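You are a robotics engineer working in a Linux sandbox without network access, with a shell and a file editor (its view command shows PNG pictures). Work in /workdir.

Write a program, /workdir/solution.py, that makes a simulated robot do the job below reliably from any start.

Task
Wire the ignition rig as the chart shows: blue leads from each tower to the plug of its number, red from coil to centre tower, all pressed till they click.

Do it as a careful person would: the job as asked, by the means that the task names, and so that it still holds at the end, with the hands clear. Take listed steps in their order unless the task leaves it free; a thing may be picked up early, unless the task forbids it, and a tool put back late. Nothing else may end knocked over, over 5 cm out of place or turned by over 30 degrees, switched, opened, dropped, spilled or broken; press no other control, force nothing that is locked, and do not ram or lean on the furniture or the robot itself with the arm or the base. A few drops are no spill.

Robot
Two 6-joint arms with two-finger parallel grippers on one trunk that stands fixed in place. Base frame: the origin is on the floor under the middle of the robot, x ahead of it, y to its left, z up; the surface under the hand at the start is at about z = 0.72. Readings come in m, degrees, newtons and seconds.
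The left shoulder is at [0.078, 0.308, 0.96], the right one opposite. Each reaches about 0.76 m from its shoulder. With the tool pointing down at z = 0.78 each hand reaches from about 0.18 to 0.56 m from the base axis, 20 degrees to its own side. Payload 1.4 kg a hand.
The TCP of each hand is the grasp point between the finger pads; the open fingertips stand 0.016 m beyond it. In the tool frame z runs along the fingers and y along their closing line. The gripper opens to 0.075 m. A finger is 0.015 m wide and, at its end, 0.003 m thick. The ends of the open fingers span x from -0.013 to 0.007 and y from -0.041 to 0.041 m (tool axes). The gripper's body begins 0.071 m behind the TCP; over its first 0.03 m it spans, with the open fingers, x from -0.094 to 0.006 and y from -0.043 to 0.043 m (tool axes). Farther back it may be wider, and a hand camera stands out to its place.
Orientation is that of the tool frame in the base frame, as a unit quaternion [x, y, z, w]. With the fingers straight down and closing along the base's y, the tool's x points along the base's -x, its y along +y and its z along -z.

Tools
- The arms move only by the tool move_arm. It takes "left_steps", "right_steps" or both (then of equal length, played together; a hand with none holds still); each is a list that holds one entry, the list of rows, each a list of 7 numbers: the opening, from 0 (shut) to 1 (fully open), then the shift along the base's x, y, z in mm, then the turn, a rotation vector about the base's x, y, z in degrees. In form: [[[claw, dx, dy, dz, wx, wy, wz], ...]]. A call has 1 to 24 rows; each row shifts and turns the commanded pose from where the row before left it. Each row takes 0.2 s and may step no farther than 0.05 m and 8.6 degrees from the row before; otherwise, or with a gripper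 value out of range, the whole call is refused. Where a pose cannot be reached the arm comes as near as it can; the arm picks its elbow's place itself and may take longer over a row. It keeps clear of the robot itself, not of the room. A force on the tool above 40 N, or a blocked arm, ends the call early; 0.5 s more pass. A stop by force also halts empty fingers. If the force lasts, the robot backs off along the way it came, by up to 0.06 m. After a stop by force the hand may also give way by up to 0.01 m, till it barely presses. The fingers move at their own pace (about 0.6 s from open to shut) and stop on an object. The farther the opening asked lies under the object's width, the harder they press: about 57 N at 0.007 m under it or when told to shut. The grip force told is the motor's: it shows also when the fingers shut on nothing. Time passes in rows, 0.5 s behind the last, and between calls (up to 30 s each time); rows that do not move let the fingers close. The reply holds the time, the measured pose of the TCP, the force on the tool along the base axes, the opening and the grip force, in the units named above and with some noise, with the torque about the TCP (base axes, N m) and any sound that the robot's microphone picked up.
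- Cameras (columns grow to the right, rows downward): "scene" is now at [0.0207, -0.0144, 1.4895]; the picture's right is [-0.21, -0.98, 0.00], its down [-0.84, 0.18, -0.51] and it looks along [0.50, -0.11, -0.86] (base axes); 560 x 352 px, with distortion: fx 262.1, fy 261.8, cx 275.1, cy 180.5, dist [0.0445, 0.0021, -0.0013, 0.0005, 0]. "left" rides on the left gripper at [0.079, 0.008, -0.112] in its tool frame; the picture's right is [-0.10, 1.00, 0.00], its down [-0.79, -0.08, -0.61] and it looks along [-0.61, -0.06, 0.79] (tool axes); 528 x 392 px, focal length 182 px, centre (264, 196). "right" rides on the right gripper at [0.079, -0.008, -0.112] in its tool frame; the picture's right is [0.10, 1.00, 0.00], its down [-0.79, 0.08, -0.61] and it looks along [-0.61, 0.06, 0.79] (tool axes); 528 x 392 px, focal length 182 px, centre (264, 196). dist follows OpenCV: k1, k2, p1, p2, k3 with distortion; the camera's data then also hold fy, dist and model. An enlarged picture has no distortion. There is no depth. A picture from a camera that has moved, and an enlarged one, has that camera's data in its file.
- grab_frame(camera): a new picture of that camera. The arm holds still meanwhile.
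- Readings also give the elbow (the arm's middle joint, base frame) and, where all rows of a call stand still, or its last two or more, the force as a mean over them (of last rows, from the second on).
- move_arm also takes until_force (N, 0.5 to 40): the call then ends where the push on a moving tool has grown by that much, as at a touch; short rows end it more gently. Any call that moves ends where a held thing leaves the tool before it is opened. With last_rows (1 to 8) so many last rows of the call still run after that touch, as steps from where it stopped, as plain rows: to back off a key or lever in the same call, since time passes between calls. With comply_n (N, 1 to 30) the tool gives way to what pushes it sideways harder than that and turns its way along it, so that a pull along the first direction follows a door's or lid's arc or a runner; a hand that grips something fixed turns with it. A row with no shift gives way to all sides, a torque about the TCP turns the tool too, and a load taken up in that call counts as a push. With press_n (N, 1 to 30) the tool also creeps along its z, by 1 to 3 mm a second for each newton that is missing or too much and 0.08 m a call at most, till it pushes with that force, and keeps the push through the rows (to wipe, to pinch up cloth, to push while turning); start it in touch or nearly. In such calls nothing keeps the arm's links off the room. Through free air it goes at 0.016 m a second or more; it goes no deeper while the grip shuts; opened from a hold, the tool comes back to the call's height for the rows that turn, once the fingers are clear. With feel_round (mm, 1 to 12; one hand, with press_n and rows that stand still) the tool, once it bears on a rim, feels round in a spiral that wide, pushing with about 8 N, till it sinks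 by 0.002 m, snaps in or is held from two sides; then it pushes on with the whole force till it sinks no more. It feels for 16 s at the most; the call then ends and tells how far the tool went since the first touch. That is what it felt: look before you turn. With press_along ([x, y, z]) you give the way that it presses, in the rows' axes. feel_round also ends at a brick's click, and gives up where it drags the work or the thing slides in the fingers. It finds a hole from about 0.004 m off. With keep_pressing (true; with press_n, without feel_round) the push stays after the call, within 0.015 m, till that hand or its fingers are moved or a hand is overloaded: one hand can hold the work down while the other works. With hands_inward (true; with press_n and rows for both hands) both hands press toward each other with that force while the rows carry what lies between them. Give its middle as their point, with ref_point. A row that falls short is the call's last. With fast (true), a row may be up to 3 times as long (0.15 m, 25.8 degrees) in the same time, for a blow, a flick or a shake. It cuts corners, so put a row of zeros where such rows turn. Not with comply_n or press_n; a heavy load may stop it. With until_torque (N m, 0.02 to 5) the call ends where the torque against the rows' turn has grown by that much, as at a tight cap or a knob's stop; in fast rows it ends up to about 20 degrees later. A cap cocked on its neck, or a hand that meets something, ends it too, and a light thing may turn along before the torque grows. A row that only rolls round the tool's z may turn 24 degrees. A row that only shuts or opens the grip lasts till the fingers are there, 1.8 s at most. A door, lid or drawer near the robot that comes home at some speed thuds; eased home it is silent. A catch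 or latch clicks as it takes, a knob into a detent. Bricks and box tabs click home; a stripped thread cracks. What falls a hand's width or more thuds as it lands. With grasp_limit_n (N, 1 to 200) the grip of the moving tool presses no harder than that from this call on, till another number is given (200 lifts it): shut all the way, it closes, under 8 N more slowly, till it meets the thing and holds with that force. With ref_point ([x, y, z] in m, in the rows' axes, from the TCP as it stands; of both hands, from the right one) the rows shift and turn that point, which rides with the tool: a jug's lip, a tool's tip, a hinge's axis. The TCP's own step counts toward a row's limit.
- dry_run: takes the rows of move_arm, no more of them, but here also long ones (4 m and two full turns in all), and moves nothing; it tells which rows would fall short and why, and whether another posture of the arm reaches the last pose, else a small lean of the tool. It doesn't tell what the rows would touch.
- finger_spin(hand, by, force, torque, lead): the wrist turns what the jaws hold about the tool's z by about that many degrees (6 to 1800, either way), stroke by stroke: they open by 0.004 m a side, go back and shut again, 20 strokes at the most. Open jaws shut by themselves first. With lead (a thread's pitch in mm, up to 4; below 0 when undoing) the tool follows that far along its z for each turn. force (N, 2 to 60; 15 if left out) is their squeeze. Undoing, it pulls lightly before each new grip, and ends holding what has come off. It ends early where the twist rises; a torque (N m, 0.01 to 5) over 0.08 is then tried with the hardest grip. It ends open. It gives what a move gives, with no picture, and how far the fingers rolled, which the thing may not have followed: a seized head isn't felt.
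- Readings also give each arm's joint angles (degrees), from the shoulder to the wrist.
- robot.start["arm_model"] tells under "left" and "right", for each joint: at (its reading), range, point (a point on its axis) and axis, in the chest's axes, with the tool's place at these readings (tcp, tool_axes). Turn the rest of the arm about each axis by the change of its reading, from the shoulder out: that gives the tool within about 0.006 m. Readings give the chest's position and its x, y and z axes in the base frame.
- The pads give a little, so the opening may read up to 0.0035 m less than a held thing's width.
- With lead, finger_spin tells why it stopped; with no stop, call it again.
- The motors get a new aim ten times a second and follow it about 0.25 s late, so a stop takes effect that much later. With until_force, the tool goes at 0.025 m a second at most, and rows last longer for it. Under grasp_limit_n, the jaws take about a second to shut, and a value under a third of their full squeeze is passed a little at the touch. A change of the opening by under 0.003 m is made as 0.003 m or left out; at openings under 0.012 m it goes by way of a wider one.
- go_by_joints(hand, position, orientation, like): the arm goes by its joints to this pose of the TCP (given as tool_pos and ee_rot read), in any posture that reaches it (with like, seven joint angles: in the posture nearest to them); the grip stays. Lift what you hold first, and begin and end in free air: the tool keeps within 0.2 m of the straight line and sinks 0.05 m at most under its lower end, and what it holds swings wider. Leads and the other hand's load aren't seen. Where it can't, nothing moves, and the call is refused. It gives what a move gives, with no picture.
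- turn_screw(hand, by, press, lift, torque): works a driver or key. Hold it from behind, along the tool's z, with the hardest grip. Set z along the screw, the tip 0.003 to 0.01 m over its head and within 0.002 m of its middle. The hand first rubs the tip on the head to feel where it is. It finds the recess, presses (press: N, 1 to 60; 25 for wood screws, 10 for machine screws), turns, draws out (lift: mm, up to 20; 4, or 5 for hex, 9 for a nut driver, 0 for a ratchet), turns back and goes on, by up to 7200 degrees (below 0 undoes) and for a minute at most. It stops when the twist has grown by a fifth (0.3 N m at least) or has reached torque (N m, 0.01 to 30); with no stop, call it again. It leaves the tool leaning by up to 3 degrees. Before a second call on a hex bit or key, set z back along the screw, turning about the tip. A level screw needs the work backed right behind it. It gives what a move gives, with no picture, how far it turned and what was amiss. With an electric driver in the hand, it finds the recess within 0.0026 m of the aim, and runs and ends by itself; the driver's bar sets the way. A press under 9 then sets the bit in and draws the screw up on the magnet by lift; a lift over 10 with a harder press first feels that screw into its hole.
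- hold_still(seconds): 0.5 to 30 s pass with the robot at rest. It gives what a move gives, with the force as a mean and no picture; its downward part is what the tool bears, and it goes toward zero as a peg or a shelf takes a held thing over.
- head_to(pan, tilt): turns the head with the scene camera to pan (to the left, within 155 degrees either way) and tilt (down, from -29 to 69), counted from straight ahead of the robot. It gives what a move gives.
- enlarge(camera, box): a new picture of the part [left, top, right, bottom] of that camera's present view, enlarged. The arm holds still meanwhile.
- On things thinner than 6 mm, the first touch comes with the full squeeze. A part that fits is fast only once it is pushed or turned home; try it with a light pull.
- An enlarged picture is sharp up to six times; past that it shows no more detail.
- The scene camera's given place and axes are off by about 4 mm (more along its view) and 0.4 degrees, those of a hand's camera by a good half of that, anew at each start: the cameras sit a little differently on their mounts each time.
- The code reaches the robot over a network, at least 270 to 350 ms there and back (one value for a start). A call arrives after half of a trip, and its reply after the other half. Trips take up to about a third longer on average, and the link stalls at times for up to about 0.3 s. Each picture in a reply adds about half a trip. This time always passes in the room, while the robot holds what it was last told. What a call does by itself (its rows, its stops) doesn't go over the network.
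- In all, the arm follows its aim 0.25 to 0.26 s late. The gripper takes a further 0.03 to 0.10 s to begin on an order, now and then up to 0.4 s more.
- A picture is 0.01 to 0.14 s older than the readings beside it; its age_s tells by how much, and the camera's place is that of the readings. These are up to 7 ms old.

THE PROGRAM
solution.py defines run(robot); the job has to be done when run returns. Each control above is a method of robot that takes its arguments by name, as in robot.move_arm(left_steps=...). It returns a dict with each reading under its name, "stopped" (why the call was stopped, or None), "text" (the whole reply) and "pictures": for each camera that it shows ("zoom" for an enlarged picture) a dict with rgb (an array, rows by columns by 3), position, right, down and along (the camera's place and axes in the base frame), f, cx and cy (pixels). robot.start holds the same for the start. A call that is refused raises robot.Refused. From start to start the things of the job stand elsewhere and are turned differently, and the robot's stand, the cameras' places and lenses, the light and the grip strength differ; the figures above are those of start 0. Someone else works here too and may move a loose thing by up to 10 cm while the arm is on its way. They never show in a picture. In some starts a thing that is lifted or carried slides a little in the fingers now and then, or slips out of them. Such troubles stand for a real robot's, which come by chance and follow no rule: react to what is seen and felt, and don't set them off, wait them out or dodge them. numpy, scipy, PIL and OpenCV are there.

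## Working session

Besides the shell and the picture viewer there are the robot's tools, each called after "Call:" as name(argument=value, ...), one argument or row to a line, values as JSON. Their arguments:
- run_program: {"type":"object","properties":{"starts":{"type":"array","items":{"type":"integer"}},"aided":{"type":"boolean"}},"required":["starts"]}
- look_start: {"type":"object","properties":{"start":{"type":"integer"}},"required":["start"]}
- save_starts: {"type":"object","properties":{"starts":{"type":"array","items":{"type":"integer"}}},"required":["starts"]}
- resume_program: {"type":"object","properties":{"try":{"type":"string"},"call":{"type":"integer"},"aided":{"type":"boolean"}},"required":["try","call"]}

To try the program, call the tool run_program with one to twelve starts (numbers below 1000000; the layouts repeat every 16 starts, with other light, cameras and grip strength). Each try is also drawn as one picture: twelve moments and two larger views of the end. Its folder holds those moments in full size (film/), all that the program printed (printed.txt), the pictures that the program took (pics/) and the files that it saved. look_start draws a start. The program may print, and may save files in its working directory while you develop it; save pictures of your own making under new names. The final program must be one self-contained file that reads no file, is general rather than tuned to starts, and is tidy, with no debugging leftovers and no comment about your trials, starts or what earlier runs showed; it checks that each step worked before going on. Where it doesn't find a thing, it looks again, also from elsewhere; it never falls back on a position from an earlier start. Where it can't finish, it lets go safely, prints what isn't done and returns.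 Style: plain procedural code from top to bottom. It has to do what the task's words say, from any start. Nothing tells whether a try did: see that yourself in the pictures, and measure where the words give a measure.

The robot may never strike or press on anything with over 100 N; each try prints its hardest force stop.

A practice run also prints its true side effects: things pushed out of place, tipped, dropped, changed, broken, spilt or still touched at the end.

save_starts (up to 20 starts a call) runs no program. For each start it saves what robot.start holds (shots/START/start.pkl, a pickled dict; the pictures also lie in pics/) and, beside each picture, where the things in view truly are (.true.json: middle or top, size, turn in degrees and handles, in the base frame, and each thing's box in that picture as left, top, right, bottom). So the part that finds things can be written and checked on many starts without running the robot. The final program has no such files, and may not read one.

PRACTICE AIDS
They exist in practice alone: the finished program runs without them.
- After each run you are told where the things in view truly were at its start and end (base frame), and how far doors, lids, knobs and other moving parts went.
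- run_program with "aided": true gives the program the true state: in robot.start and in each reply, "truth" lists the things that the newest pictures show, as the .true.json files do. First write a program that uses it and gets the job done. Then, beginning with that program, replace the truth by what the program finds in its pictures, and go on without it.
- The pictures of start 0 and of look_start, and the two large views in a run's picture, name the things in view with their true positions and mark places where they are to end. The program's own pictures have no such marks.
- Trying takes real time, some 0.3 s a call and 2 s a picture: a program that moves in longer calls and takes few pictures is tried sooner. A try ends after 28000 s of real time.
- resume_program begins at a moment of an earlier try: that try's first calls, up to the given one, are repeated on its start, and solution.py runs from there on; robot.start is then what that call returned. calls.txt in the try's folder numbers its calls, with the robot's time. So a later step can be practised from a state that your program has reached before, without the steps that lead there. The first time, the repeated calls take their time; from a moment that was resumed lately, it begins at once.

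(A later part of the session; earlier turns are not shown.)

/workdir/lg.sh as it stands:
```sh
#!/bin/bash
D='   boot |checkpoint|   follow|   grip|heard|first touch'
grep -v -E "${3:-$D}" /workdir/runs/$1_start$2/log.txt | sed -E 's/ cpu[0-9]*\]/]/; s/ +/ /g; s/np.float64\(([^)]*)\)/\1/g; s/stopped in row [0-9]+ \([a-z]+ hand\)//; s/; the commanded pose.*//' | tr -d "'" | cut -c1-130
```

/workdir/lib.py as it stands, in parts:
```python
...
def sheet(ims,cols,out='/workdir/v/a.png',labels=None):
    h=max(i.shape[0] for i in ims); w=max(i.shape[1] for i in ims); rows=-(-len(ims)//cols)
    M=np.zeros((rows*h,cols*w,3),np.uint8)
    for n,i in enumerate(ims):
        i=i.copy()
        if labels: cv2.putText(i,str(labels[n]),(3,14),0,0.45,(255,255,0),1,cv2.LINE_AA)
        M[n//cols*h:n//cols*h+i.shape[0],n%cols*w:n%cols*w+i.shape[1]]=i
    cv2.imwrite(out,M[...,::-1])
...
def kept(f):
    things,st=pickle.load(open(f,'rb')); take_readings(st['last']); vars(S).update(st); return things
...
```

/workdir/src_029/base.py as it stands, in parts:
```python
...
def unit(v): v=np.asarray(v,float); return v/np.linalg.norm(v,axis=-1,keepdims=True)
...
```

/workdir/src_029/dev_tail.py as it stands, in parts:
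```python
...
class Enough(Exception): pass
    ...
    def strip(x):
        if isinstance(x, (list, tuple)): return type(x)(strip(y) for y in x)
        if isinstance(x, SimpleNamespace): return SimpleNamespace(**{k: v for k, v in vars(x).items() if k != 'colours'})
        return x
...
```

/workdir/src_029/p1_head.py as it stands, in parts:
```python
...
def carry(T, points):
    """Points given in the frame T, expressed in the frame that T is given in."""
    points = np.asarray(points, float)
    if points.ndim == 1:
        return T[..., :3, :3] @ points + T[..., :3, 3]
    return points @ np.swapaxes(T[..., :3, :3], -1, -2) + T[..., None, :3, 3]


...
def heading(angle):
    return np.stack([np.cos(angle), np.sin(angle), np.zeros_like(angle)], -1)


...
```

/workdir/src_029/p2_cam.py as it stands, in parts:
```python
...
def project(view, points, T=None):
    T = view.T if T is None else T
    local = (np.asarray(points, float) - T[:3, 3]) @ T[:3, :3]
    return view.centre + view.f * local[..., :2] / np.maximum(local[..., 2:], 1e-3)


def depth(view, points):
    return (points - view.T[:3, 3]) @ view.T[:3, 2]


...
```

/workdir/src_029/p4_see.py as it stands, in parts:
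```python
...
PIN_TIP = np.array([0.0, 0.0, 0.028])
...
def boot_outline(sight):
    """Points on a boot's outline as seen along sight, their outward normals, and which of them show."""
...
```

```bash
cd /workdir; grep -c "SINK True" runs/030_start*/log.txt; grep -c "SINK False" runs/030_start*/log.txt; ./lg.sh 030 0 '   boot |checkpoint|   follow|   grip|first touch|   pin|   push|   top|   way|   hover|   pull|options'
```

```text
runs/030_start0/log.txt:3
runs/030_start1/log.txt:2
runs/030_start2/log.txt:3
runs/030_start3/log.txt:5
runs/030_start4/log.txt:0
runs/030_start5/log.txt:3
runs/030_start6/log.txt:7
runs/030_start7/log.txt:5
runs/030_start0/log.txt:13
runs/030_start1/log.txt:8
runs/030_start2/log.txt:16
runs/030_start3/log.txt:10
runs/030_start4/log.txt:0
runs/030_start5/log.txt:8
runs/030_start6/log.txt:0
runs/030_start7/log.txt:11
[52 147s] set up [True, True] [ 0.4206 -0.132 -0.0033 0.0086] [0.284 0.002 0.073 0.23 ]
[52 147s] JOB (tower 1, plug 1)
[71 179s] pick [0.0499 0.25 0.7249] left
[82 203s] scan [(0.55, 270)] 
[82 203s] take cost 4.5 True [20. 10.]
[91 230s] scan [(0.86, 228)] 
[91 230s] take cost 1.0 False [-40. 20.]
[111 263s] closed 0.0094
[114 263s] plan cost 1.0
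[118 278s] take None
[125 291s] scan [(0.72, 276)] 
[125 291s] take cost 2.0 False [50. 30.]
[145 323s] closed 0.0094
[148 323s] plan cost 1.5
[148 323s] take None
[148 323s] waits {left: 0.2, right: 0.2}
[148 323s] seat left tower 1 {left: -20.0, right: -30.0} cost 1.5 [ 45. -26. -10.]
[161 347s] SINK True
[164 356s] {heard: snap}
[165 358s] eased True [ 0.6 1.4 -15.8] [-6. 5. 4.]
[169 367s] seat right plug 1 {left: -20.0, right: -30.0} cost 0.9 [-39. -18. 7.]
[183 390s] SINK True
[188 403s] eased False [ 0.7 -1.3 -12.1] [-1. -0. 7.]
[190 406s] press plug 1 0.7
[202 426s] {heard: snap}
[214 446s] inspect [282, 6]
[214 446s] JOB (tower 2, plug 2)
[231 485s] pick [0.0504 0.2496 0.7247] None
[252 524s] pick [ 0.1101 -0.23 0.7248] right
[262 550s] scan [(0.5, 168)] 
[262 550s] take cost 4.8 False [-80. 10.]
[283 579s] closed 0.0108
[286 579s] plan cost 4.8
[289 588s] take None
[296 598s] scan [(0.85, 282), (0.48, 282)] tangled
[296 598s] take tangled
[322 658s] pick [0.05 0.2799 0.725 ] left
[331 679s] scan [(0.7, 96)] 
[331 679s] take cost 0.0 False [-10. 20.]
[350 706s] closed 0.0112
[353 706s] plan cost 1.6
[356 714s] take None
[363 726s] scan [(0.84, 300)] 
[363 726s] take cost 1.0 False [-60. 20.]
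[388 758s] closed 0.0104
[391 758s] plan cost 2.5
[391 758s] take None
[391 758s] waits {left: 0.4, right: 0.2}
[391 758s] seat left tower 2 {left: -100.0, right: -70.0} cost 2.5 [-59. -20. 9.]
[414 819s] SINK False
[428 838s] SINK True
[433 852s] eased False [ -1.3 -2.1 -11.4] [-5. 10. 11.]
[435 855s] press tower 2 3.3
[448 879s] STOP : the force on the tool passed its limit at 41 N (the readings are fro
[450 883s] press tower 2 3.0
[462 901s] {heard: snap}
[466 916s] seat right plug 2 {left: -100.0, right: -70.0} cost 1.5 [ -8. -18. 8.]
[488 955s] SINK False
[517 1004s] SINK False
[541 1046s] SINK False
[572 1099s] SINK False
[577 1103s] seat failed
[577 1103s] seat right plug 2 {left: -100.0, right: -40.0} cost 4.7 [ 3. -19. 5.]
[598 1144s] SINK False
[627 1194s] SINK False
[656 1243s] SINK False
[680 1284s] SINK False
[690 1296s] seat failed
[690 1296s] seat right plug 2 {left: -100.0, right: -10.0} cost 8.5 [ 2. -23. 3.]
[711 1337s] SINK False
[741 1388s] SINK False
[772 1441s] SINK False
[801 1490s] SINK False
[808 1500s] TIME
```

```bash
cd /workdir && ./lg.sh 030 0 '   boot |checkpoint|   follow|first touch|options' | sed -n '/seat left tower 2/,/1103s/p' | cut -c1-110 | head -90
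```

```text
[391 758s] seat left tower 2 {left: -100.0, right: -70.0} cost 2.5 [-59. -20. 9.]
[391 758s] way 499 0.009
[395 782s] grip left [0.72] [-0.5 0.4 0.2] [-3. -5. 2.]
[397 784s] hover [-0.3 -0.4 -0.6] [0. 2. 3.] q3 93
[398 784s] pin [ 2.7 3. 19.5] read [ 0.1 0. 21.9] 0.66 0.9
[400 786s] pin [-0.2 2.3 3.7] read [-0.2 2.2 5.2] 0.58 0.8
[403 792s] pin [-0.8 0.4 -4.3] read [-2.4 -0.4 -6.9] 0.51 0.4
[405 797s] pin [-1.1 0.7 -4.9] read [-3. -0.3 -8. ] 0.46 0.26
[407 801s] pin [-1.3 0.5 -5.2] read [-2.6 -0.3 -8. ] 0.46 0.2
[409 806s] pin [-1.6 0.5 -5.2] read [-2.3 0. -8.4] 0.44 0.21
[411 811s] pin [-1.8 0.5 -5.4] read [-1.4 0.8 -8.3] 0.44 0.16
[413 816s] pin [-1.9 0.3 -5.5] read [-1.7 0.7 -8.7] 0.45 0.22
[414 819s] SINK False
[415 820s] pull 0 -1.4 [-1. 1. 1.] 0.0101
[418 823s] grip left [0.8] [-0.5 0.4 0.2] [-4. 1. -2.]
[420 826s] hover [ 0.5 -0.4 0.2] [ 4. -8. -1.] q3 92
[421 826s] pin [-0.2 5. 16.2] read [-0.3 2.5 20.8] 0.66 0.92
[423 828s] pin [ 1.3 1.1 10.9] read [-0.6 0.8 10.3] 0.67 0.88
[426 833s] pin [-0.9 0.2 -4.3] read [-2.5 -0.7 -7.6] 0.51 0.54
[428 838s] pin [-1. 0.1 -5.3] read [-2.5 -0.6 -9. ] 0.49 0.37
[428 838s] SINK True
[429 840s] push 11 [-1.3 -0.4 -2.9] [-1. 3. 15.]
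[430 843s] push 15 [-2.3 0.5 -7.3] [-0. 0. 19.]
[431 846s] push 19 [ -3.9 1.8 -12.2] [-0. 0. 24.]
[432 849s] push 22 [ -5.7 2.6 -17. ] [ 1. 0. 28.]
[433 852s] eased False [ -1.3 -2.1 -11.4] [-5. 10. 11.]
[435 855s] press tower 2 3.3
[438 858s] top [0.53] [-4. 8.5 18.6]
[440 860s] top [0.44] [0.1 1.4 8.3]
[442 864s] push 6 [ 0.3 -0.3 -2.7] [-3. 5. 4.]
[443 866s] push 11 [ 0.1 0.9 -7.4] [ 2. 1. 10.]
[444 869s] push 16 [ 2. 2. -14.8] [ 6. -4. 12.]
[445 872s] push 20 [ 1.2 2.9 -20.7] [ 3. -2. 21.]
[446 875s] push 24 [ -0.3 4.2 -27.9] [ 2. -1. 25.]
[447 878s] push 28 [ -1. 4.5 -31. ] [ 4. -6. 34.]
[448 879s] STOP : the force on the tool passed its limit at 41 N (the readings are fro
[448 879s] push 32 [ 8. -3.2 -16.2] [-2. 5. 9.]
[450 883s] press tower 2 3.0
[453 886s] top [0.56] [ 0.7 1.9 21.1]
[455 887s] top [0.54] [ 1.2 1.4 13. ]
[457 889s] top [0.52] [ 0.3 -0.2 5.3]
[459 893s] push 6 [-0.9 0.6 -0.9] [-4. 6. 8.]
[460 894s] push 11 [-3. 2. -4.] [ 1. -1. 15.]
[461 898s] push 16 [-4.1 4. -7.4] [-2. 2. 19.]
[462 901s] {heard: snap}
[462 901s] push 20 [ -7.4 4.7 -13.6] [ 3. -4. 20.]
[466 916s] seat right plug 2 {left: -100.0, right: -70.0} cost 1.5 [ -8. -18. 8.]
[469 917s] grip right [0.81 0.56] [0.3 0.2 0. ] [-10. -2. -0.]
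[471 921s] hover [-0.1 -0.3 -0.1] [-5. -0. 1.] q3 101
[472 921s] pin [-0.3 1.4 25.4] read [ 0.6 -0.4 22.9] 0.66 0.9
[474 923s] pin [-0. 2.1 11.6] read [-0.2 -0.1 6.7] 0.16 0.57
[477 928s] pin [-0.4 0.2 1.1] read [-1. -0.3 -2. ] 0.19 0.29
[479 933s] pin [ 0.7 -3.8 -2.1] read [-0.7 -0.5 -2.6] 0.19 0.33
[481 938s] pin [ 0.5 -3.5 -1.8] read [-0.6 -0.2 -3.1] 0.18 0.38
[483 943s] pin [ 0.4 -3.1 -0.7] read [-0.6 0.1 -3.4] 0.2 0.37
[485 948s] pin [ 0.7 -4.2 -1.8] read [-0.5 -0.3 -3.6] 0.19 0.37
[487 953s] pin [ 0.5 -3.6 -2.8] read [-0.6 -0.3 -3.9] 0.18 0.39
[488 955s] SINK False
[489 956s] pull 0 -6.0 [-1. -0. 1.] 0.0104
[490 958s] pull 4 -5.5 [-4. -1. -3.] 0.0104
[491 959s] pull 8 -4.7 [ 5. 0. -6.] 0.0104
[492 960s] pull 12 -4.1 [ 3. -0. -11.] 0.0104
[493 962s] pull 16 2.2 [ 3. 0. -10.] 0.0104
[494 963s] pull 20 11.1 [ 0. -1. -4.] 0.0104
[495 965s] pull 24 23.0 [-0. -0. -3.] 0.0104
[499 968s] grip right [0.73 0.58] [1.3 0.3 1.1] [0. 1. 1.]
[500 970s] hover [-0.2 0.3 -0.8] [ 7. 1. -2.] q3 102
[501 970s] pin [-2.8 4.9 26.1] read [-0.4 0.2 22.7] 0.58 0.89
[503 973s] pin [ 1.1 0.1 10.5] read [ 0.3 0.1 10.2] 0.2 0.89
[506 978s] pin [1.5 4. 5.8] read [-0.3 -0.7 2.3] 0.15 -0.01
[508 983s] pin [1.5 3.7 5.7] read [-0.2 -0.7 2.3] 0.14 0.02
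[510 988s] pin [1.5 2.8 4.6] read [-0. 0.4 2.2] 0.13 0.07
[512 992s] pin [0.8 3.3 4.3] read [-0.3 -0.8 2.5] 0.14 -0.01
[514 997s] pin [-0.9 2.9 3.2] read [-0.2 -0.3 2. ] 0.13 0.13
[516 1002s] pin [-1.1 2.7 3.4] read [-0.4 0.3 2.2] 0.13 0.15
[517 1004s] SINK False
[518 1006s] pull 0 -0.7 [5. 0. 7.] 0.0104
[522 1009s] grip right [0.79 0.61] [ 0. 0. -0.1] [-0. 1. 0.]
[524 1012s] hover [-0.2 -0. -0.2] [-1. 0. 0.] q3 101
[525 1012s] pin [ 0.7 2.6 27.2] read [ 2.4 0.3 23.5] 0.6 0.9
[527 1014s] pin [ 0.5 6.6 13.8] read [0.7 0.3 8.9] 0.17 0.46
[530 1020s] pin [ 1.8 -5.2 -2.1] read [-1.2 1. -1.3] 0.19 0.18
[532 1025s] pin [-1.9 6.2 2. ] read [-1.1 1.9 -2.4] 0.23 0.34
[534 1029s] pin [-2.1 6.2 0.9] read [-1.5 2.1 -4.1] 0.23 0.19
[536 1034s] pin [ 1.8 -0.5 -3.8] read [-1.7 2.3 -5.1] 0.22 0.07
[538 1039s] pin [ 1.9 -0.9 -4.6] read [-1.3 1. -6. ] 0.22 0.03
[540 1044s] pin [ 2.5 -2.8 -6.3] read [-1.5 0.8 -6.3] 0.2 -0.01
[541 1046s] SINK False
[542 1048s] pull 0 -9.5 [-3. 0. 4.] 0.0104
[543 1049s] pull 4 -9.0 [4. 1. 2.] 0.0104
```

```bash
cd /workdir && cat t42.py; cat t39.py; ls runs/030_start0 | grep pin | sed -n 20,60p | tr '\n' ' '
```

```text
from lib import *
ims=[];lab=[]
r,s=sys.argv[1:3]
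for n in sys.argv[3:]:
    f=glob.glob(f'runs/{r}_start{s}/keep_{int(n):04d}_pin.pkl')[0]
    v,B,hole=kept(f)
    c=project(v,(hole+carry(B,PIN_TIP))/2+[0,0,.004]); size=320; k=size/(2*0.02*v.f/depth(v,hole))
    M=np.array([[k,0,size/2-k*c[0]],[0,k,size/2-k*c[1]]])
    im=cv2.warpAffine(v.rgb,M,(size,size),flags=cv2.INTER_CUBIC); im=(255*(im/255.)**0.7).astype(np.uint8)
    a=np.linspace(0,2*np.pi,24,endpoint=False)
    pts,nr,sh=boot_outline(unit(B[:3,3]-v.T[:3,3])@B[:3,:3])
    for P,cl in ((hole+0.0039*heading(a),(255,0,0)),(hole+0.00905*heading(a),(255,0,0)),(carry(B,pts[sh]),(0,255,0))):
        for p in project(v,P):
            u=M@np.r_[p,1]; cv2.circle(im,(int(u[0]*8),int(u[1]*8)),7,cl,-1,cv2.LINE_AA,3)
    ims.append(im); lab.append(n+' '+str(((carry(B,PIN_TIP)-hole)*1000).round(1))+' %.0f'%np.degrees(np.arccos(-B[2,2])))
sheet(ims,4,labels=lab)
from lib import *
ims=[];lab=[]
for a in sys.argv[1:]:
    r,s,n=a.split(':')
    f=glob.glob(f'runs/{r}_start{s}/keep_{int(n):04d}_*.pkl')[0]
    V=kept(f)[0]
    for v in (V if isinstance(V,list) else [V]):
        ims.append((255*(cv2.resize(v.rgb,(480,356))/255.)**0.6).astype(np.uint8)); lab.append(a+v.camera)
sheet(ims,4,labels=lab)
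keep_0426_pin.pkl keep_0428_pin.pkl keep_0472_pin.pkl keep_0474_pin.pkl keep_0477_pin.pkl keep_0479_pin.pkl keep_0481_pin.pkl keep_0483_pin.pkl keep_0485_pin.pkl keep_0487_pin.pkl keep_0501_pin.pkl keep_0503_pin.pkl keep_0506_pin.pkl keep_0508_pin.pkl keep_0510_pin.pkl keep_0512_pin.pkl keep_0514_pin.pkl keep_0516_pin.pkl keep_0525_pin.pkl keep_0527_pin.pkl keep_0530_pin.pkl keep_0532_pin.pkl keep_0534_pin.pkl keep_0536_pin.pkl keep_0538_pin.pkl keep_0540_pin.pkl keep_0556_pin.pkl keep_0558_pin.pkl keep_0561_pin.pkl keep_0563_pin.pkl keep_0565_pin.pkl keep_0567_pin.pkl keep_0569_pin.pkl keep_0571_pin.pkl keep_0582_pin.pkl keep_0584_pin.pkl keep_0587_pin.pkl keep_0589_pin.pkl keep_0591_pin.pkl keep_0593_pin.pkl keep_0595_pin.pkl 
```

```bash
cd /workdir && python3 t42.py 030 0 400 403 413 428 472 474 477 487 501 503 506 516
```

```text
(no output)
```

View /workdir/v/a.png

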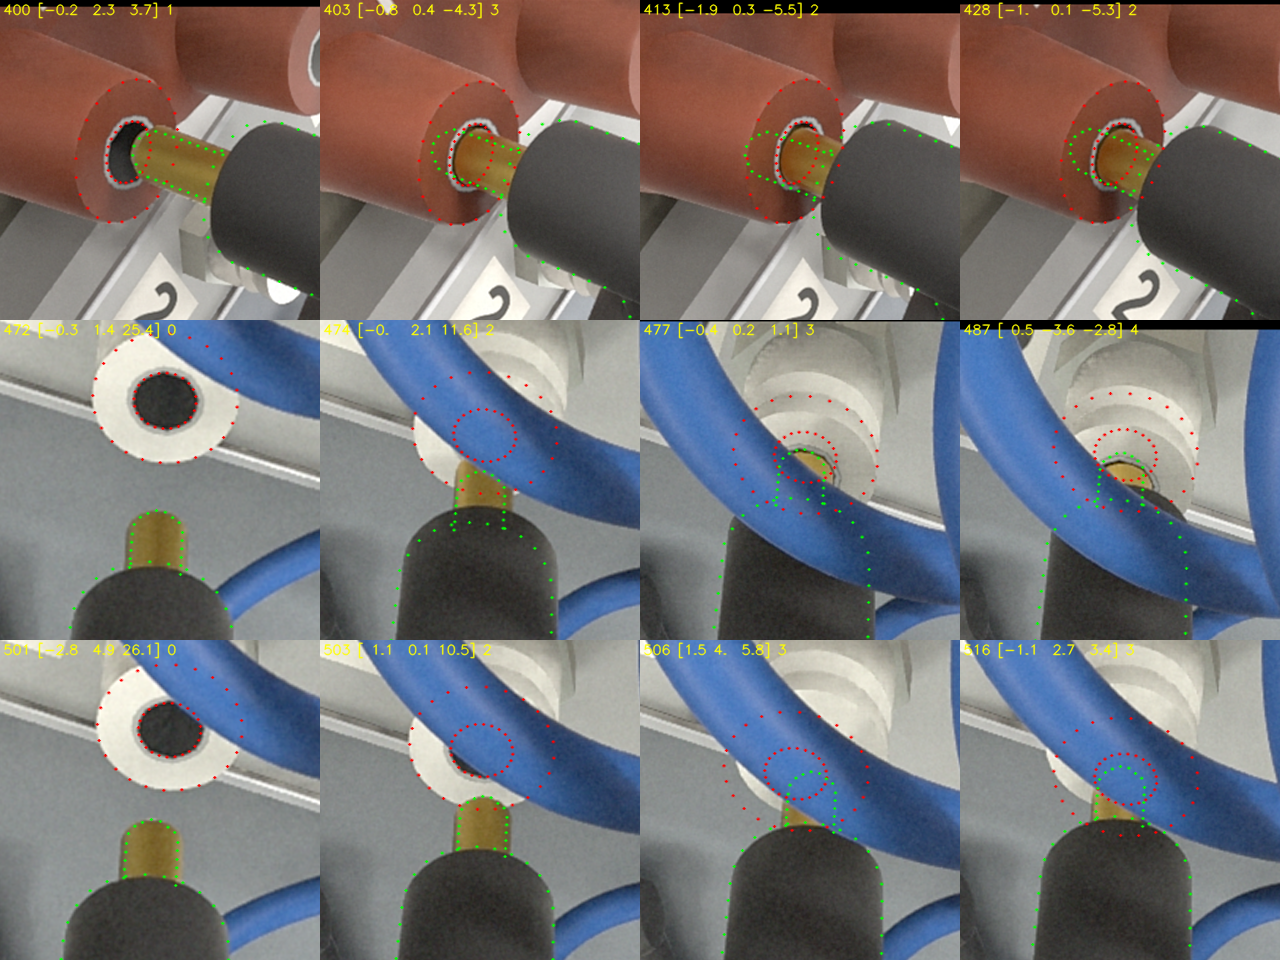

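```bash
cd /workdir && cat > t43.py <<'EOF'
import re,sys
run=sys.argv[1]
for s in sys.argv[2:]:
    L=[re.sub(r' +',' ',l.strip()) for l in open(f'runs/{run}_start{s}/log.txt')]
    name=''
    for i,l in enumerate(L):
        m=re.search(r'seat (left|right) (\w+ ?\w*) ',l)
        if m: name=m.group(1)[0]+' '+m.group(2)+' '+l[l.rindex('['):]
        if 'hover' in l: h=i
        if 'SINK' in l:
            pins=[x for x in L[h:i] if '] pin' in x]
            pulls=[]
            for x in L[i+1:]:
                if '] pull' in x: pulls.append(x.split('pull ')[1].split()[0])
                elif 'STOP' in x or 'heard' in x: continue
                else: break
            print(s,name,l.split()[-1][0],len(pins),pins[-1].split()[0],pins[-1].split('] pin')[1],'pull',pulls[-1] if pulls else '')
EOF
python3 t43.py 030 0 1 2 3 5 6 7
```

```text
0 l tower 1 [ 45. -26. -10.] T 4 [161  [-0.6 0.9 -9.5] read [ 1.1 3.7 -11.3] 0.43 0.01 pull 
0 r plug 1 [-39. -18. 7.] T 5 [183  [ 1.7 0.2 -7.5] read [ 0.9 -1.4 -9. ] 0.43 0.47 pull 
0 l tower 2 [-59. -20. 9.] F 8 [413  [-1.9 0.3 -5.5] read [-1.7 0.7 -8.7] 0.45 0.22 pull 0
0 l tower 2 [-59. -20. 9.] T 4 [428  [-1. 0.1 -5.3] read [-2.5 -0.6 -9. ] 0.49 0.37 pull 
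0 r plug 2 [ -8. -18. 8.] F 8 [487  [ 0.5 -3.6 -2.8] read [-0.6 -0.3 -3.9] 0.18 0.39 pull 24
0 r plug 2 [ -8. -18. 8.] F 8 [516  [-1.1 2.7 3.4] read [-0.4 0.3 2.2] 0.13 0.15 pull 0
0 r plug 2 [ -8. -18. 8.] F 8 [540  [ 2.5 -2.8 -6.3] read [-1.5 0.8 -6.3] 0.2 -0.01 pull 32
0 r plug 2 [ -8. -18. 8.] F 8 [571  [5.1 1.1 2.8] read [ 2. -1.3 2.4] 0.15 0.06 pull 0
0 r plug 2 [ 3. -19. 5.] F 8 [597  [-0.1 -0.1 -2.8] read [-1.2 -0.3 -2.4] 0.47 0.78 pull 20
0 r plug 2 [ 3. -19. 5.] F 8 [626  [ 0. 0.1 -2.8] read [-1. -0.2 -2.8] 0.45 0.69 pull 20
0 r plug 2 [ 3. -19. 5.] F 8 [655  [-0.4 0.3 -2. ] read [-1.5 0.8 -2.1] 0.47 0.77 pull 0
0 r plug 2 [ 3. -19. 5.] F 8 [679  [-1. 0.8 -4.6] read [-1.8 0.3 -4.4] 0.42 0.55 pull 20
0 r plug 2 [ 2. -23. 3.] F 8 [710  [-2.1 0.5 -7.7] read [-3.6 0.2 -8. ] 0.25 0.01 pull 24
0 r plug 2 [ 2. -23. 3.] F 8 [740  [-1.8 0.4 -7.5] read [-3.5 0. -8. ] 0.27 0.0 pull 28
0 r plug 2 [ 2. -23. 3.] F 8 [771  [-0.1 0.2 -2.5] read [-3. 0.1 -3.8] 0.46 0.63 pull 20
0 r plug 2 [ 2. -23. 3.] F 8 [800  [-0.2 0.2 -2.3] read [-3.1 -0.5 -3.6] 0.43 0.61 pull 20
1 l tower 1 [36. 13. 6.] T 5 [247  [-0.1 0.4 -9.5] read [ 0.6 2.1 -12.6] 0.29 -0.05 pull 
1 r plug 1 [ 22. -31. -5.] F 8 [274  [ 1.5 1.3 -7.6] read [-1.5 0.5 -7.1] 0.38 0.47 pull 20
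1 r plug 1 [ 22. -31. -5.] F 8 [302  [ 0. 0.1 -7.6] read [-2.1 -0.8 -8. ] 0.39 0.2 pull 32
1 r plug 1 [ 22. -31. -5.] F 8 [332  [ 2. 1.2 -3.3] read [ 1.5 -1.5 -4.7] 0.52 0.71 pull 16
1 r plug 1 [ 22. -31. -5.] F 8 [359  [-0.4 -0.1 -5.6] read [-1.8 0.5 -7.2] 0.47 0.4 pull 28
1 r plug 1 [ 24. -39. -8.] T 8 [390  [-1.7 -0.2 -7.5] read [-1.4 -1.4 -9.8] 0.43 0.18 pull 
1 r plug 2 [-58. -27. 16.] F 8 [545  [-1.9 -1.2 -5.2] read [-0.9 -4.4 -7.9] 0.4 0.35 pull 16
1 r plug 2 [-58. -27. 16.] F 8 [573  [ 0.2 -0.6 -1.9] read [-1. -3.2 -6.4] 0.43 0.6 pull 12
1 r plug 2 [-58. -27. 16.] F 8 [600  [-0.9 -0.4 -0.9] read [-0.9 -2.9 -4.8] 0.45 0.69 pull 4
1 r plug 2 [-58. -27. 16.] F 8 [625  [-1.2 -0.1 -5.1] read [-0.7 -1.1 -7.4] 0.39 0.51 pull 20
2 l tower 1 [-40. -10. 5.] T 4 [163  [ 1.3 -0.9 -8.5] read [ -1. -3.6 -11. ] 0.47 0.11 pull 
2 r plug 1 [-41. -11. 5.] F 8 [207  [-2.7 -0. -0.9] read [-4.7 0.7 -1.2] 0.23 0.68 pull 8
2 r plug 1 [-41. -11. 5.] F 9 [235  [ 0.7 -1.4 -3. ] read [-0.7 -1.9 -1. ] 0.48 0.61 pull 4
2 r plug 1 [-41. -11. 5.] F 8 [260  [-0.2 -0.6 5. ] read [-1.8 -0.6 2.3] 0.46 0.34 pull 0
2 r plug 1 [-41. -11. 5.] F 8 [284  [4.9 0.1 1. ] read [ 2.2 0.5 -0.4] 0.34 -0.25 pull 4
2 r plug 1 [-43. -15. 7.] T 8 [312  [ 0. -0.4 -7.2] read [-1.8 0.9 -9.7] 0.41 0.38 pull 
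2 l tower 2 [-42. -12. 4.] F 7 [445  [ 0.5 -1.2 -7.4] read [-2.9 -1.9 -8.6] 0.44 0.14 pull 0
2 l tower 2 [-42. -12. 4.] T 4 [460  [ 0.3 -0.6 -7.2] read [-0.9 -1.6 -9.2] 0.43 -0.01 pull 
2 r plug 2 [ -2. -23. 3.] F 8 [501  [-1. 1.1 -5.3] read [-1.5 1.1 -5.9] 0.46 0.29 pull 24
2 r plug 2 [ -2. -23. 3.] F 8 [531  [-0.7 0.7 -5.5] read [-1.4 1.6 -5.9] 0.48 0.43 pull 20
2 r plug 2 [ -2. -23. 3.] F 8 [560  [ 0.3 -0.2 -2.7] read [-1.6 1.9 -5.2] 0.44 0.61 pull 20
2 r plug 2 [ -2. -23. 3.] F 8 [589  [ 0.6 -0.5 -2.8] read [-0.5 -0.6 -5.5] 0.49 0.66 pull 24
2 r plug 2 [ 2. -31. 2.] F 8 [622  [ 2.3 -0.5 -4.1] read [-0.3 -0.9 -5.1] 0.48 0.64 pull 12
2 r plug 2 [ 2. -31. 2.] F 8 [649  [ 1.7 -0.3 -3.4] read [-1.2 1.4 -4.9] 0.49 0.68 pull 16
2 r plug 2 [ 2. -31. 2.] F 8 [675  [3.3 0.1 0.9] read [2.3 1.5 0.5] 0.63 0.7 pull 0
2 r plug 2 [ 2. -31. 2.] F 8 [698  [ 3.2 -0.9 0.6] read [ 2.8 -1.4 -0.3] 0.63 0.67 pull 0
2 r plug 2 [ 2. -42. 2.] F 7 [720  [ 4.9 5.4 -0.9] read [ 3.1 6.1 -1.2] 0.62 0.76 pull 0
2 r plug 2 [ 2. -42. 2.] F 8 [744  [ 3.6 -0.1 -0.2] read [ 3.7 0.7 -1.8] 0.62 0.62 pull 0
2 r plug 2 [ 2. -42. 2.] F 9 [768  [-0.5 0.1 -4.5] read [-0.3 -1. -6.6] 0.45 0.53 pull 20
3 l tower 1 [38. 15. 9.] T 7 [151  [-1.2 2.1 -6.3] read [-3.8 1.9 -9.3] 0.34 -0.05 pull 
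3 r plug 1 [ -1. -18. -1.] T 5 [174  [ 1.1 2.5 -11.1] read [ 0.7 2.6 -11.4] 0.36 0.25 pull 
3 r plug 2 [-23. -10. 4.] T 5 [358  [-0.4 0.3 -9. ] read [ -0.3 1.7 -11.3] 0.29 -0.04 pull 
3 l tower 2 [-59. -19. 12.] T 4 [396  [-1.2 0.5 -9.8] read [ -4.7 -0.1 -13.8] 0.38 -0.16 pull 
3 r tower 5 [ -2. -11. -4.] F 8 [563  [ 0.2 -1.7 -6.8] read [ 0.2 -1.8 -7.5] 0.27 -0.18 pull 20
3 r tower 5 [ -2. -11. -4.] T 5 [586  [-0.4 -1.1 -8.6] read [-0.6 -1.4 -9.5] 0.27 -0.19 pull 
3 l plug 5 [42. 11. 7.] F 8 [629  [ 0.7 0.1 -3.5] read [-4. -0.6 -7.6] 0.41 0.77 pull 28
3 l plug 5 [42. 11. 7.] F 8 [657  [-3.1 -7.9 3.7] read [-0.4 0.1 6.7] 0.26 0.62 pull 0
3 l plug 5 [42. 11. 7.] F 8 [679  [-2.4 -8.3 2.4] read [-0.7 0.2 6.5] 0.25 0.66 pull 0
3 l plug 5 [42. 11. 7.] F 8 [701  [-0.8 -5.5 6.4] read [-0. -0.4 7.1] 0.22 0.6 pull 0
3 l plug 5 [45. 11. 2.] F 9 [730  [ 1.2 -4.4 2.6] read [ 0.4 -4.7 -1.2] 0.29 -0.08 pull 8
3 l plug 5 [45. 11. 2.] F 8 [754  [-7. 6.5 10. ] read [ 0.3 -0.2 8.5] 0.25 0.76 pull 0
3 l plug 5 [45. 11. 2.] F 8 [777  [ 1. -0.4 -4.5] read [-1.2 1.6 -8.2] 0.37 0.58 pull 12
3 l plug 5 [45. 11. 2.] F 8 [803  [ 1.3 -0.6 -4.5] read [ 0.4 2. -9.6] 0.41 0.64 pull 20
3 l plug 5 [46. 10. 2.] F 8 [834  [ 0.7 -0.9 -4.5] read [ 1. 2.5 -8.7] 0.4 0.56 pull 4
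5 l tower 1 [-59. 3. 2.] T 5 [273  [-0.9 -0.1 -6. ] read [-0.9 0.4 -9.4] 0.45 -0.14 pull 
5 l tower 1 [81. 14. 4.] T 6 [406  [ 6.9 3.6 -12. ] read [ 1.9 0.1 -12.2] 0.21 0.14 pull 
5 r plug 1 [-12. -19. 5.] F 8 [449  [-0.1 -0. -2.9] read [-1.6 0.3 -2.5] 0.44 0.71 pull 16
5 r plug 1 [-12. -19. 5.] F 8 [476  [-0.9 0.7 -5.4] read [-1.4 -1.5 -6.2] 0.44 0.42 pull 20
5 r plug 1 [-12. -19. 5.] F 8 [506  [-0.6 0.4 -5.9] read [-1.3 -0.8 -7.1] 0.44 0.37 pull 24
5 r plug 1 [-12. -19. 5.] F 8 [536  [ 0.8 -0.9 -2.5] read [ 1.3 -1.5 -1.7] 0.6 0.75 pull 12
5 r plug 1 [ 1. -35. 0.] F 8 [565  [-0.3 -0.1 -5.4] read [-1.9 -0.8 -6.1] 0.48 0.54 pull 16
5 r plug 1 [ 1. -35. 0.] F 8 [593  [-0.6 -0.3 -9.2] read [-3.4 -0.6 -8.9] 0.4 0.08 pull 20
5 r plug 1 [ 1. -35. 0.] F 9 [623  [-0.3 0.1 -5.4] read [-1.4 -0.2 -6. ] 0.48 0.53 pull 16
5 r plug 1 [ 1. -35. 0.] F 8 [651  [-0.1 -0.2 -6.8] read [-2.2 -0.4 -7.3] 0.47 0.29 pull 20
5 r plug 1 [ -1. -37. -5.] T 8 [682  [ 0.2 0.4 -8.9] read [-1.4 -2.5 -9. ] 0.44 0.17 pull 
6 l tower 1 [-62. -1. -1.] T 4 [278  [-1.3 1. -9.1] read [ -1.3 -0.3 -12.4] 0.34 -0.14 pull 
6 r plug 1 [-84. -5. 7.] T 5 [300  [ -6.1 -2.3 -10.7] read [ -1.1 1.7 -11. ] 0.11 0.16 pull 
6 l tower 2 [-50. -9. 3.] T 3 [446  [-0.7 -0.8 -7.5] read [-2.4 0.6 -9.9] 0.44 0.05 pull 
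6 r plug 2 [-20. -11. 0.] T 4 [482  [-0.4 1.6 -5.3] read [-2.2 1.4 -9.4] 0.19 -0.07 pull 
6 l plug 5 [ 19. -30. -5.] T 4 [601  [-0.9 2.5 -8.4] read [ -0.4 2.2 -11.8] 0.36 -0.03 pull 
6 r tower 5 [-25. -20. 0.] T 7 [626  [ -1.2 2.2 -10.8] read [ 0.2 -3.5 -9.4] 0.34 -0.07 pull 
6 r tower 6 [-25. -20. 6.] T 5 [774  [ 1.2 1.1 -7.7] read [ 1.6 -0.7 -9.7] 0.42 0.28 pull 
7 l tower 1 [ 48. -26. -14.] F 7 [241  [ 3.6 -3.6 1.5] read [ 4.9 -4.3 -1.5] 0.67 0.83 pull 0
7 l tower 1 [ 48. -26. -14.] F 9 [268  [ 7.2 -2.8 1.8] read [ 6.2 -1. -2. ] 0.68 0.83 pull 0
7 l tower 1 [ 48. -26. -14.] F 4 [285  [ 8.4 5.6 -12.5] read [ 5.9 5.7 -11.2] 0.58 0.31 pull 8
7 l tower 1 [ 48. -26. -14.] F 9 [313  [-1.7 0.7 2.1] read [-2.1 1.2 -1.6] 0.58 0.67 pull 0
7 l tower 1 [ 45. -27. -17.] T 4 [333  [-1.7 0.6 -8.6] read [ -2.8 1.2 -11.3] 0.4 0.01 pull 
7 r plug 1 [ 1. -10. -1.] F 5 [355  [ 9.3 -2.2 -3.4] read [ 7.9 -2.6 -3.2] 0.66 0.91 pull 4
7 r plug 1 [ 1. -10. 3.] T 5 [373  [ 0.2 0. -10. ] read [ -0.4 -0.7 -11.6] 0.24 -0.2 pull 
7 l tower 2 [ 21. -31. -8.] F 3 [547  [-10.8 9.8 -15.2] read [ -7.4 11.6 -15.4] 0.12 0.66 pull 8
7 l tower 2 [ 21. -31. -8.] F 8 [572  [-1.3 0.6 -8.5] read [ -3.4 1.9 -10.6] 0.39 0.66 pull 8
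7 l tower 2 [ 15. -29. -8.] T 7 [596  [ 7.1 0.5 -11.1] read [ 4.9 0.7 -11.8] 0.44 0.26 pull 
7 l tower 2 [ 15. -29. -8.] F 9 [629  [ 2.7 1.4 -6. ] read [ 0.8 2.3 -8.3] 0.44 0.75 pull 8
7 l tower 2 [ 15. -29. -8.] F 8 [655  [ 0.9 2.2 -4.4] read [-1.4 3.9 -6.7] 0.47 0.76 pull 0
7 l tower 2 [ 2. -38. -9.] T 3 [673  [ 1.3 -2.8 -11.7] read [ 0.3 -0.8 -10.4] 0.51 -0.1 pull 
7 r plug 2 [-32. -32. 4.] F 8 [702  [0.8 1.8 0.9] read [ 2.9 3.1 -1.9] 0.51 0.78 pull 0
7 r plug 2 [-32. -32. 4.] F 10 [729  [-0.7 -0.1 -5.7] read [ 0.7 -0.2 -8.5] 0.43 0.42 pull 20
7 r plug 2 [-32. -32. 4.] T 4 [749  [ 2.2 6.3 -12.6] read [ 0.7 -2. -12. ] 0.32 0.09 pull 
```

```bash
cd /workdir && cat > t42.py <<'EOF'
from lib import *
ims=[];lab=[]
for a in sys.argv[1:]:
    r,s,n=a.split(':')
    f=glob.glob(f'runs/{r}_start{s}/keep_{int(n):04d}_pin.pkl')[0]
    v,B,hole=kept(f)
    c=project(v,(hole+carry(B,PIN_TIP))/2+[0,0,.008]); size=320; k=size/(2*0.024*v.f/depth(v,hole))
    M=np.array([[k,0,size/2-k*c[0]],[0,k,size/2-k*c[1]]])
    im=cv2.warpAffine(v.rgb,M,(size,size),flags=cv2.INTER_CUBIC); im=(255*(im/255.)**0.7).astype(np.uint8)
    a_=np.linspace(0,2*np.pi,24,endpoint=False)
    pts,nr,sh=boot_outline(unit(B[:3,3]-v.T[:3,3])@B[:3,:3])
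    for P,cl in ((hole+0.0039*heading(a_),(255,0,0)),(hole+0.00905*heading(a_),(255,0,0)),(carry(B,pts[sh]),(0,255,0))):
        for p in project(v,P):
            u=M@np.r_[p,1]; cv2.circle(im,(int(u[0]*8),int(u[1]*8)),7,cl,-1,cv2.LINE_AA,3)
    ims.append(im); lab.append(s+':'+n+' '+str(((carry(B,PIN_TIP)-hole)*1000).round(1))+' %.0f'%np.degrees(np.arccos(-B[2,2])))
sheet(ims,4,labels=lab)
EOF
python3 t42.py 030:0:597 030:0:626 030:0:771 030:2:560 030:2:589 030:5:449 030:5:536 030:3:629 030:1:332 030:3:657 030:2:260 030:2:675; ./lg.sh 030 2 '   boot |checkpoint|   follow|first touch|options' | sed -n '/^\[54[0-9] /,/^\[57[0-9] /p' | cut -c1-110 | head -40
```

```text
[542 1049s] grip right [0.83 0.54] [ 0.9 0.1 -0.1] [-0. 0. 0.]
[544 1052s] hover [0.5 0. 0.2] [-7. -3. 1.] q3 103
[545 1052s] pin [ 0.3 2. 25.8] read [ 1.4 1.9 24.3] 0.7 0.93
[547 1055s] pin [2.2 1. 7.1] read [ 2.3 -0.3 7.6] 0.68 0.9
[550 1060s] pin [-0.4 0.8 -1.3] read [-1.8 3.1 -2.2] 0.49 0.77
[552 1065s] pin [-0.2 0.5 -2.1] read [-1.9 3. -3.6] 0.47 0.66
[554 1070s] pin [ 0. 0.1 -2.3] read [-1.9 3.6 -4.4] 0.46 0.64
[556 1075s] pin [ 0.2 -0.1 -2.7] read [-2. 3.8 -4.9] 0.45 0.59
[558 1080s] pin [ 0.1 -0. -2.6] read [-1.8 3.3 -5. ] 0.45 0.59
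[560 1085s] pin [ 0.3 -0.2 -2.7] read [-1.6 1.9 -5.2] 0.44 0.61
[561 1087s] SINK False
[562 1088s] pull 0 -5.5 [1. 2. 3.] 0.0102
[563 1090s] pull 4 -5.2 [-7. -3. -2.] 0.0102
[564 1091s] pull 8 -4.4 [ 0. 1. -5.] 0.0102
[565 1093s] pull 12 -2.9 [-3. -1. -8.] 0.0102
[566 1094s] pull 16 3.8 [ 2. 1. -3.] 0.0102
[567 1096s] pull 20 13.2 [-0. 1. -4.] 0.0102
[571 1099s] grip right [0.82 0.47] [ 0.1 -0. 0.4] [-0. 1. 1.]
```

View /workdir/v/a.png

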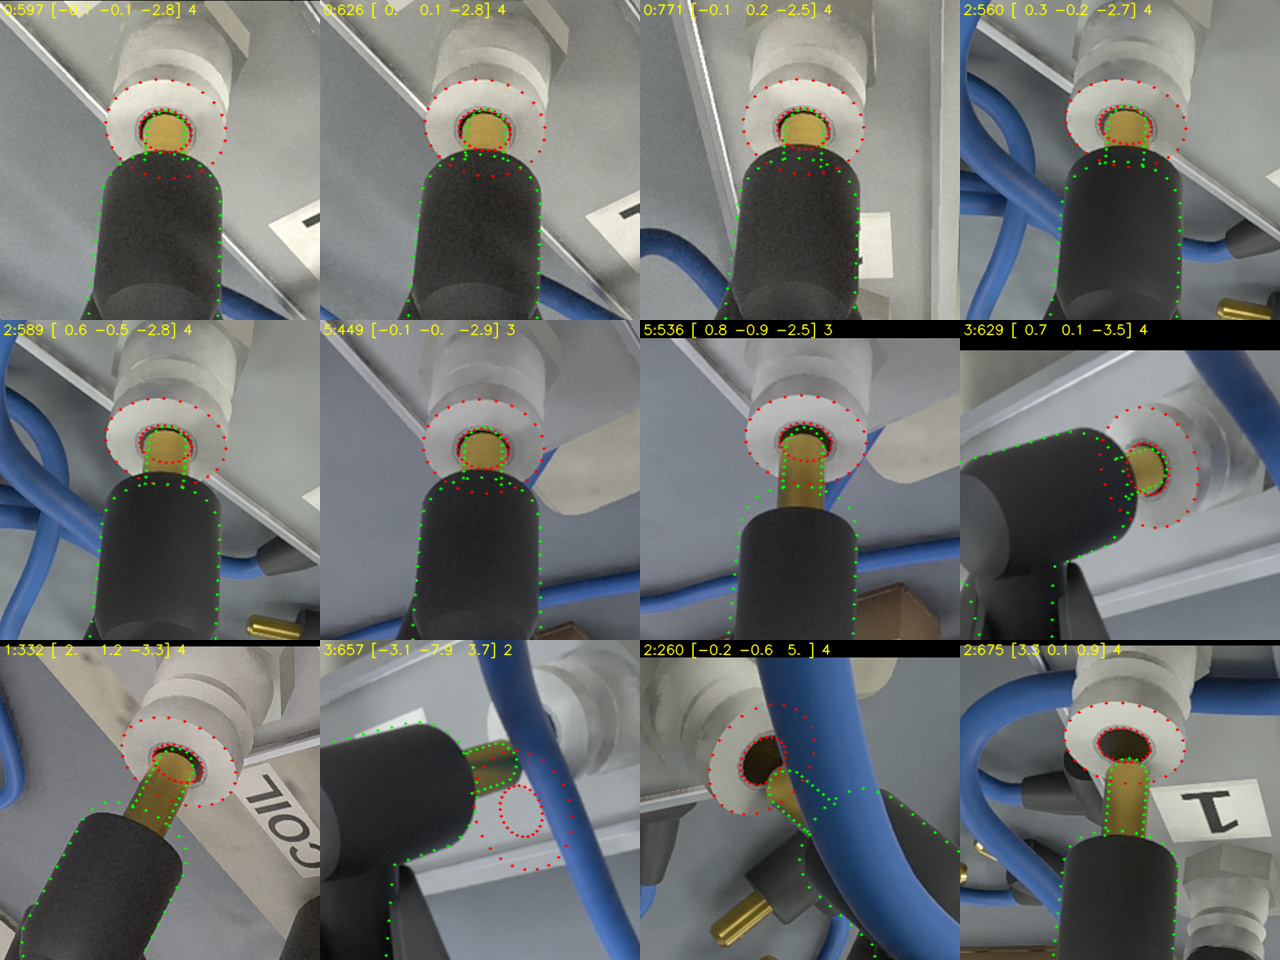

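```bash
cd /workdir && ./lg.sh 030 2 '   boot |checkpoint|   follow|first touch|options' | sed -n '/^\[65[0-9] /,/^\[69[0-9] /p' | cut -c1-110 | head -24; ./lg.sh 030 7 '   boot |checkpoint|   follow|first touch|options' | sed -n '/seat left tower 1/,/^\[33[0-9] /p' | cut -c1-110 | head -60
```

```text
[650 1246s] SINK False
[651 1247s] pull 0 -4.9 [-2. -0. -0.] 0.0099
[652 1248s] pull 4 -4.5 [-1. 0. -3.] 0.0099
[653 1250s] pull 8 -1.9 [-6. -1. -3.] 0.0099
[654 1251s] pull 12 5.8 [-0. 1. -3.] 0.0099
[655 1253s] pull 16 23.2 [-6. -2. 0.] 0.0099
[658 1256s] grip right [0.83] [0.3 0.1 0.1] [ 0. 4. -1.]
[659 1259s] hover [-0.4 1.1 0.6] [ 7. 2. -1.] q3 120
[660 1259s] pin [-0.9 -1.4 23. ] read [-0.3 -0.6 23. ] 0.72 0.89
[662 1261s] pin [ 1.5 0.2 10.9] read [ 1.8 -1.2 9.8] 0.71 0.91
[665 1267s] pin [2.9 0.1 1.2] read [1.8 1.5 0.6] 0.64 0.71
[667 1272s] pin [3. 0.1 1. ] read [1.6 2. 0.5] 0.63 0.71
[669 1276s] pin [3.1 0.1 1.1] read [2.1 1. 0.4] 0.63 0.71
[671 1281s] pin [3.2 0.1 1. ] read [2. 1.6 0.8] 0.64 0.7
[673 1286s] pin [3.3 0.1 0.9] read [2.1 1.5 0.5] 0.64 0.7
[675 1291s] pin [3.3 0.1 0.9] read [2.3 1.5 0.5] 0.63 0.7
[676 1294s] SINK False
[677 1295s] pull 0 0.8 [-5. -2. 2.] 0.0099
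[680 1298s] grip right [0.79] [0.2 0.1 0.3] [ 0. 2. -1.]
[682 1301s] hover [0.4 0.1 0.4] [1. 0. 1.] q3 122
[683 1301s] pin [ 0.9 1.7 24.5] read [ 1.6 2.6 23.7] 0.71 0.89
[685 1303s] pin [1.6 0.6 9.6] read [ 1.6 -0.7 9.2] 0.7 0.88
[688 1309s] pin [0.8 0.1 1.2] read [ 0.5 -1. 0. ] 0.62 0.73
[690 1314s] pin [ 1.5 -0.2 1.4] read [ 1.1 -0.9 0.2] 0.63 0.68
[222 483s] seat left tower 1 {left: -20.0, right: -30.0} cost 1.4 [ 48. -26. -14.]
[226 491s] grip left [0.72 0.58 0.57] [-0.2 -0.3 0.5] [ 1. -1. 1.]
[227 493s] hover [ 0.2 0.8 -0.2] [1. 0. 2.] q3 46
[228 493s] pin [-3.4 4.3 25.2] read [-2.1 0.3 23.1] 0.69 0.86
[230 496s] pin [-0.1 1. 6.3] read [-0.5 1.3 6.6] 0.67 0.84
[233 501s] pin [ 3.5 -3.1 1.7] read [ 4.3 -3.3 -0.3] 0.67 0.84
[235 506s] pin [ 3.7 -3.4 1.4] read [ 4. -4. -1.5] 0.67 0.84
[237 510s] pin [ 3.7 -3.5 1.4] read [ 4. -4.1 -1.3] 0.67 0.83
[239 515s] pin [ 3.5 -3.4 1.5] read [ 4.4 -4.4 -1.3] 0.68 0.84
[241 520s] pin [ 3.6 -3.6 1.5] read [ 4.9 -4.3 -1.5] 0.67 0.83
[242 523s] SINK False
[243 524s] pull 0 0.7 [-12. 9. 1.] 0.0104
[248 527s] grip left [0.71 0.64 0.56] [ 0.9 0.2 -0. ] [0. 0. 1.]
[250 531s] hover [-0.1 -0.1 0. ] [11. -9. -2.] q3 46
[251 531s] pin [-0. 0.6 21.5] read [ 2.1 -2.2 22. ] 0.69 0.83
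[253 533s] pin [ 3. -0.3 16.6] read [ 3. -0.2 14.6] 0.69 0.84
[255 535s] pin [-1.9 3.5 4.3] read [-1.8 1.4 5. ] 0.63 0.83
[258 540s] pin [ 6.5 -2.2 2.1] read [ 6.1 -0.7 -0.6] 0.69 0.84
[260 545s] pin [ 6.6 -2.3 2.1] read [ 5.9 -1.1 -1.1] 0.68 0.84
[262 550s] pin [ 6.8 -2.5 2. ] read [ 6.1 -1.2 -1.4] 0.69 0.83
[264 555s] pin [ 6.9 -2.6 2. ] read [ 6.2 -1.5 -1.3] 0.69 0.82
[266 560s] pin [ 7.2 -2.9 1.7] read [ 5.9 -1.2 -2. ] 0.68 0.82
[268 564s] pin [ 7.2 -2.8 1.8] read [ 6.2 -1. -2. ] 0.68 0.83
[269 567s] SINK False
[270 568s] pull 0 2.1 [-11. 8. -0.] 0.0104
[275 571s] grip left [0.71 0.64 0.62] [ 0.3 -0.2 0. ] [0. 1. 1.]
[277 575s] hover [ 0.4 -0.2 -0.5] [ 3. 0. -5.] q3 49
[278 575s] pin [ 0.3 2.5 20.5] read [ 1.2 -1.1 21.2] 0.69 0.81
[280 577s] pin [ 1.3 -0.2 17.1] read [ 1.1 -0.1 14.8] 0.69 0.84
[282 579s] pin [-1.6 2. 9.2] read [0.7 0. 7.7] 0.65 0.84
[285 585s] pin [ 8.4 5.6 -12.5] read [ 5.9 5.7 -11.2] 0.58 0.31
[286 587s] SINK False
[287 588s] pull 0 -12.7 [10. -6. 1.] 0.0104
[288 590s] pull 4 -3.2 [-4. 4. -1.] 0.0104
[289 592s] pull 8 29.8 [-12. 9. 0.] 0.0104
[293 593s] grip left [0.62 0.5 0.65] [0.3 0. 0.3] [ 1. -0. 1.]
[295 598s] hover [-0.3 1.2 -0. ] [ 0. 0. -3.] q3 50
[296 598s] pin [-2.4 1.8 20.2] read [-1.4 -0.9 21. ] 0.69 0.85
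[298 600s] pin [ 0.4 0.1 14.2] read [ 0.1 0.1 12.2] 0.69 0.86
[300 602s] pin [ 3.1 -0.6 10.2] read [ 3.4 -1.5 9.6] 0.68 0.85
[303 607s] pin [0.1 0.3 3. ] read [ 0.1 0.1 -0.1] 0.62 0.78
[305 612s] pin [ 0.7 -0.3 2.8] read [-0.3 -0.1 -0.7] 0.61 0.75
[307 616s] pin [ 0.6 -0.3 2.8] read [ 0.1 0.2 -0.7] 0.61 0.8
[309 621s] pin [ 0.6 -0.4 2.9] read [-0.1 -0.2 -0.7] 0.61 0.77
[311 626s] pin [ 0.6 -0.6 2.8] read [ 0.1 -0. -0.7] 0.6 0.77
[313 631s] pin [-1.7 0.7 2.1] read [-2.1 1.2 -1.6] 0.58 0.67
[314 633s] SINK False
[315 635s] pull 0 1.1 [-2. 4. 3.] 0.0098
[320 638s] grip left [0.71 0.64 0.61] [-0.1 -0.1 0.8] [-0. -0. -1.]
[320 638s] seat failed
[320 638s] waits {left: 0.3, right: 0.2}
[320 638s] seat left tower 1 {left: 10.0, right: -40.0} cost 4.7 [ 45. -27. -17.]
[323 642s] grip left [0.8 0.61] [-0.3 -0.1 0.2] [ 0. -2. -0.]
[325 645s] hover [-0.1 -0.6 0.3] [ 0. -1. 3.] q3 75
[326 645s] pin [ 0.3 -0.8 25.6] read [ 1.7 -1.2 24.8] 0.71 0.86
[328 647s] pin [-0.8 -0. 6.1] read [-1. 0.3 6.8] 0.68 0.86
[331 653s] pin [-3.1 0.8 -4. ] read [-3. 0.8 -7.3] 0.47 0.19
```

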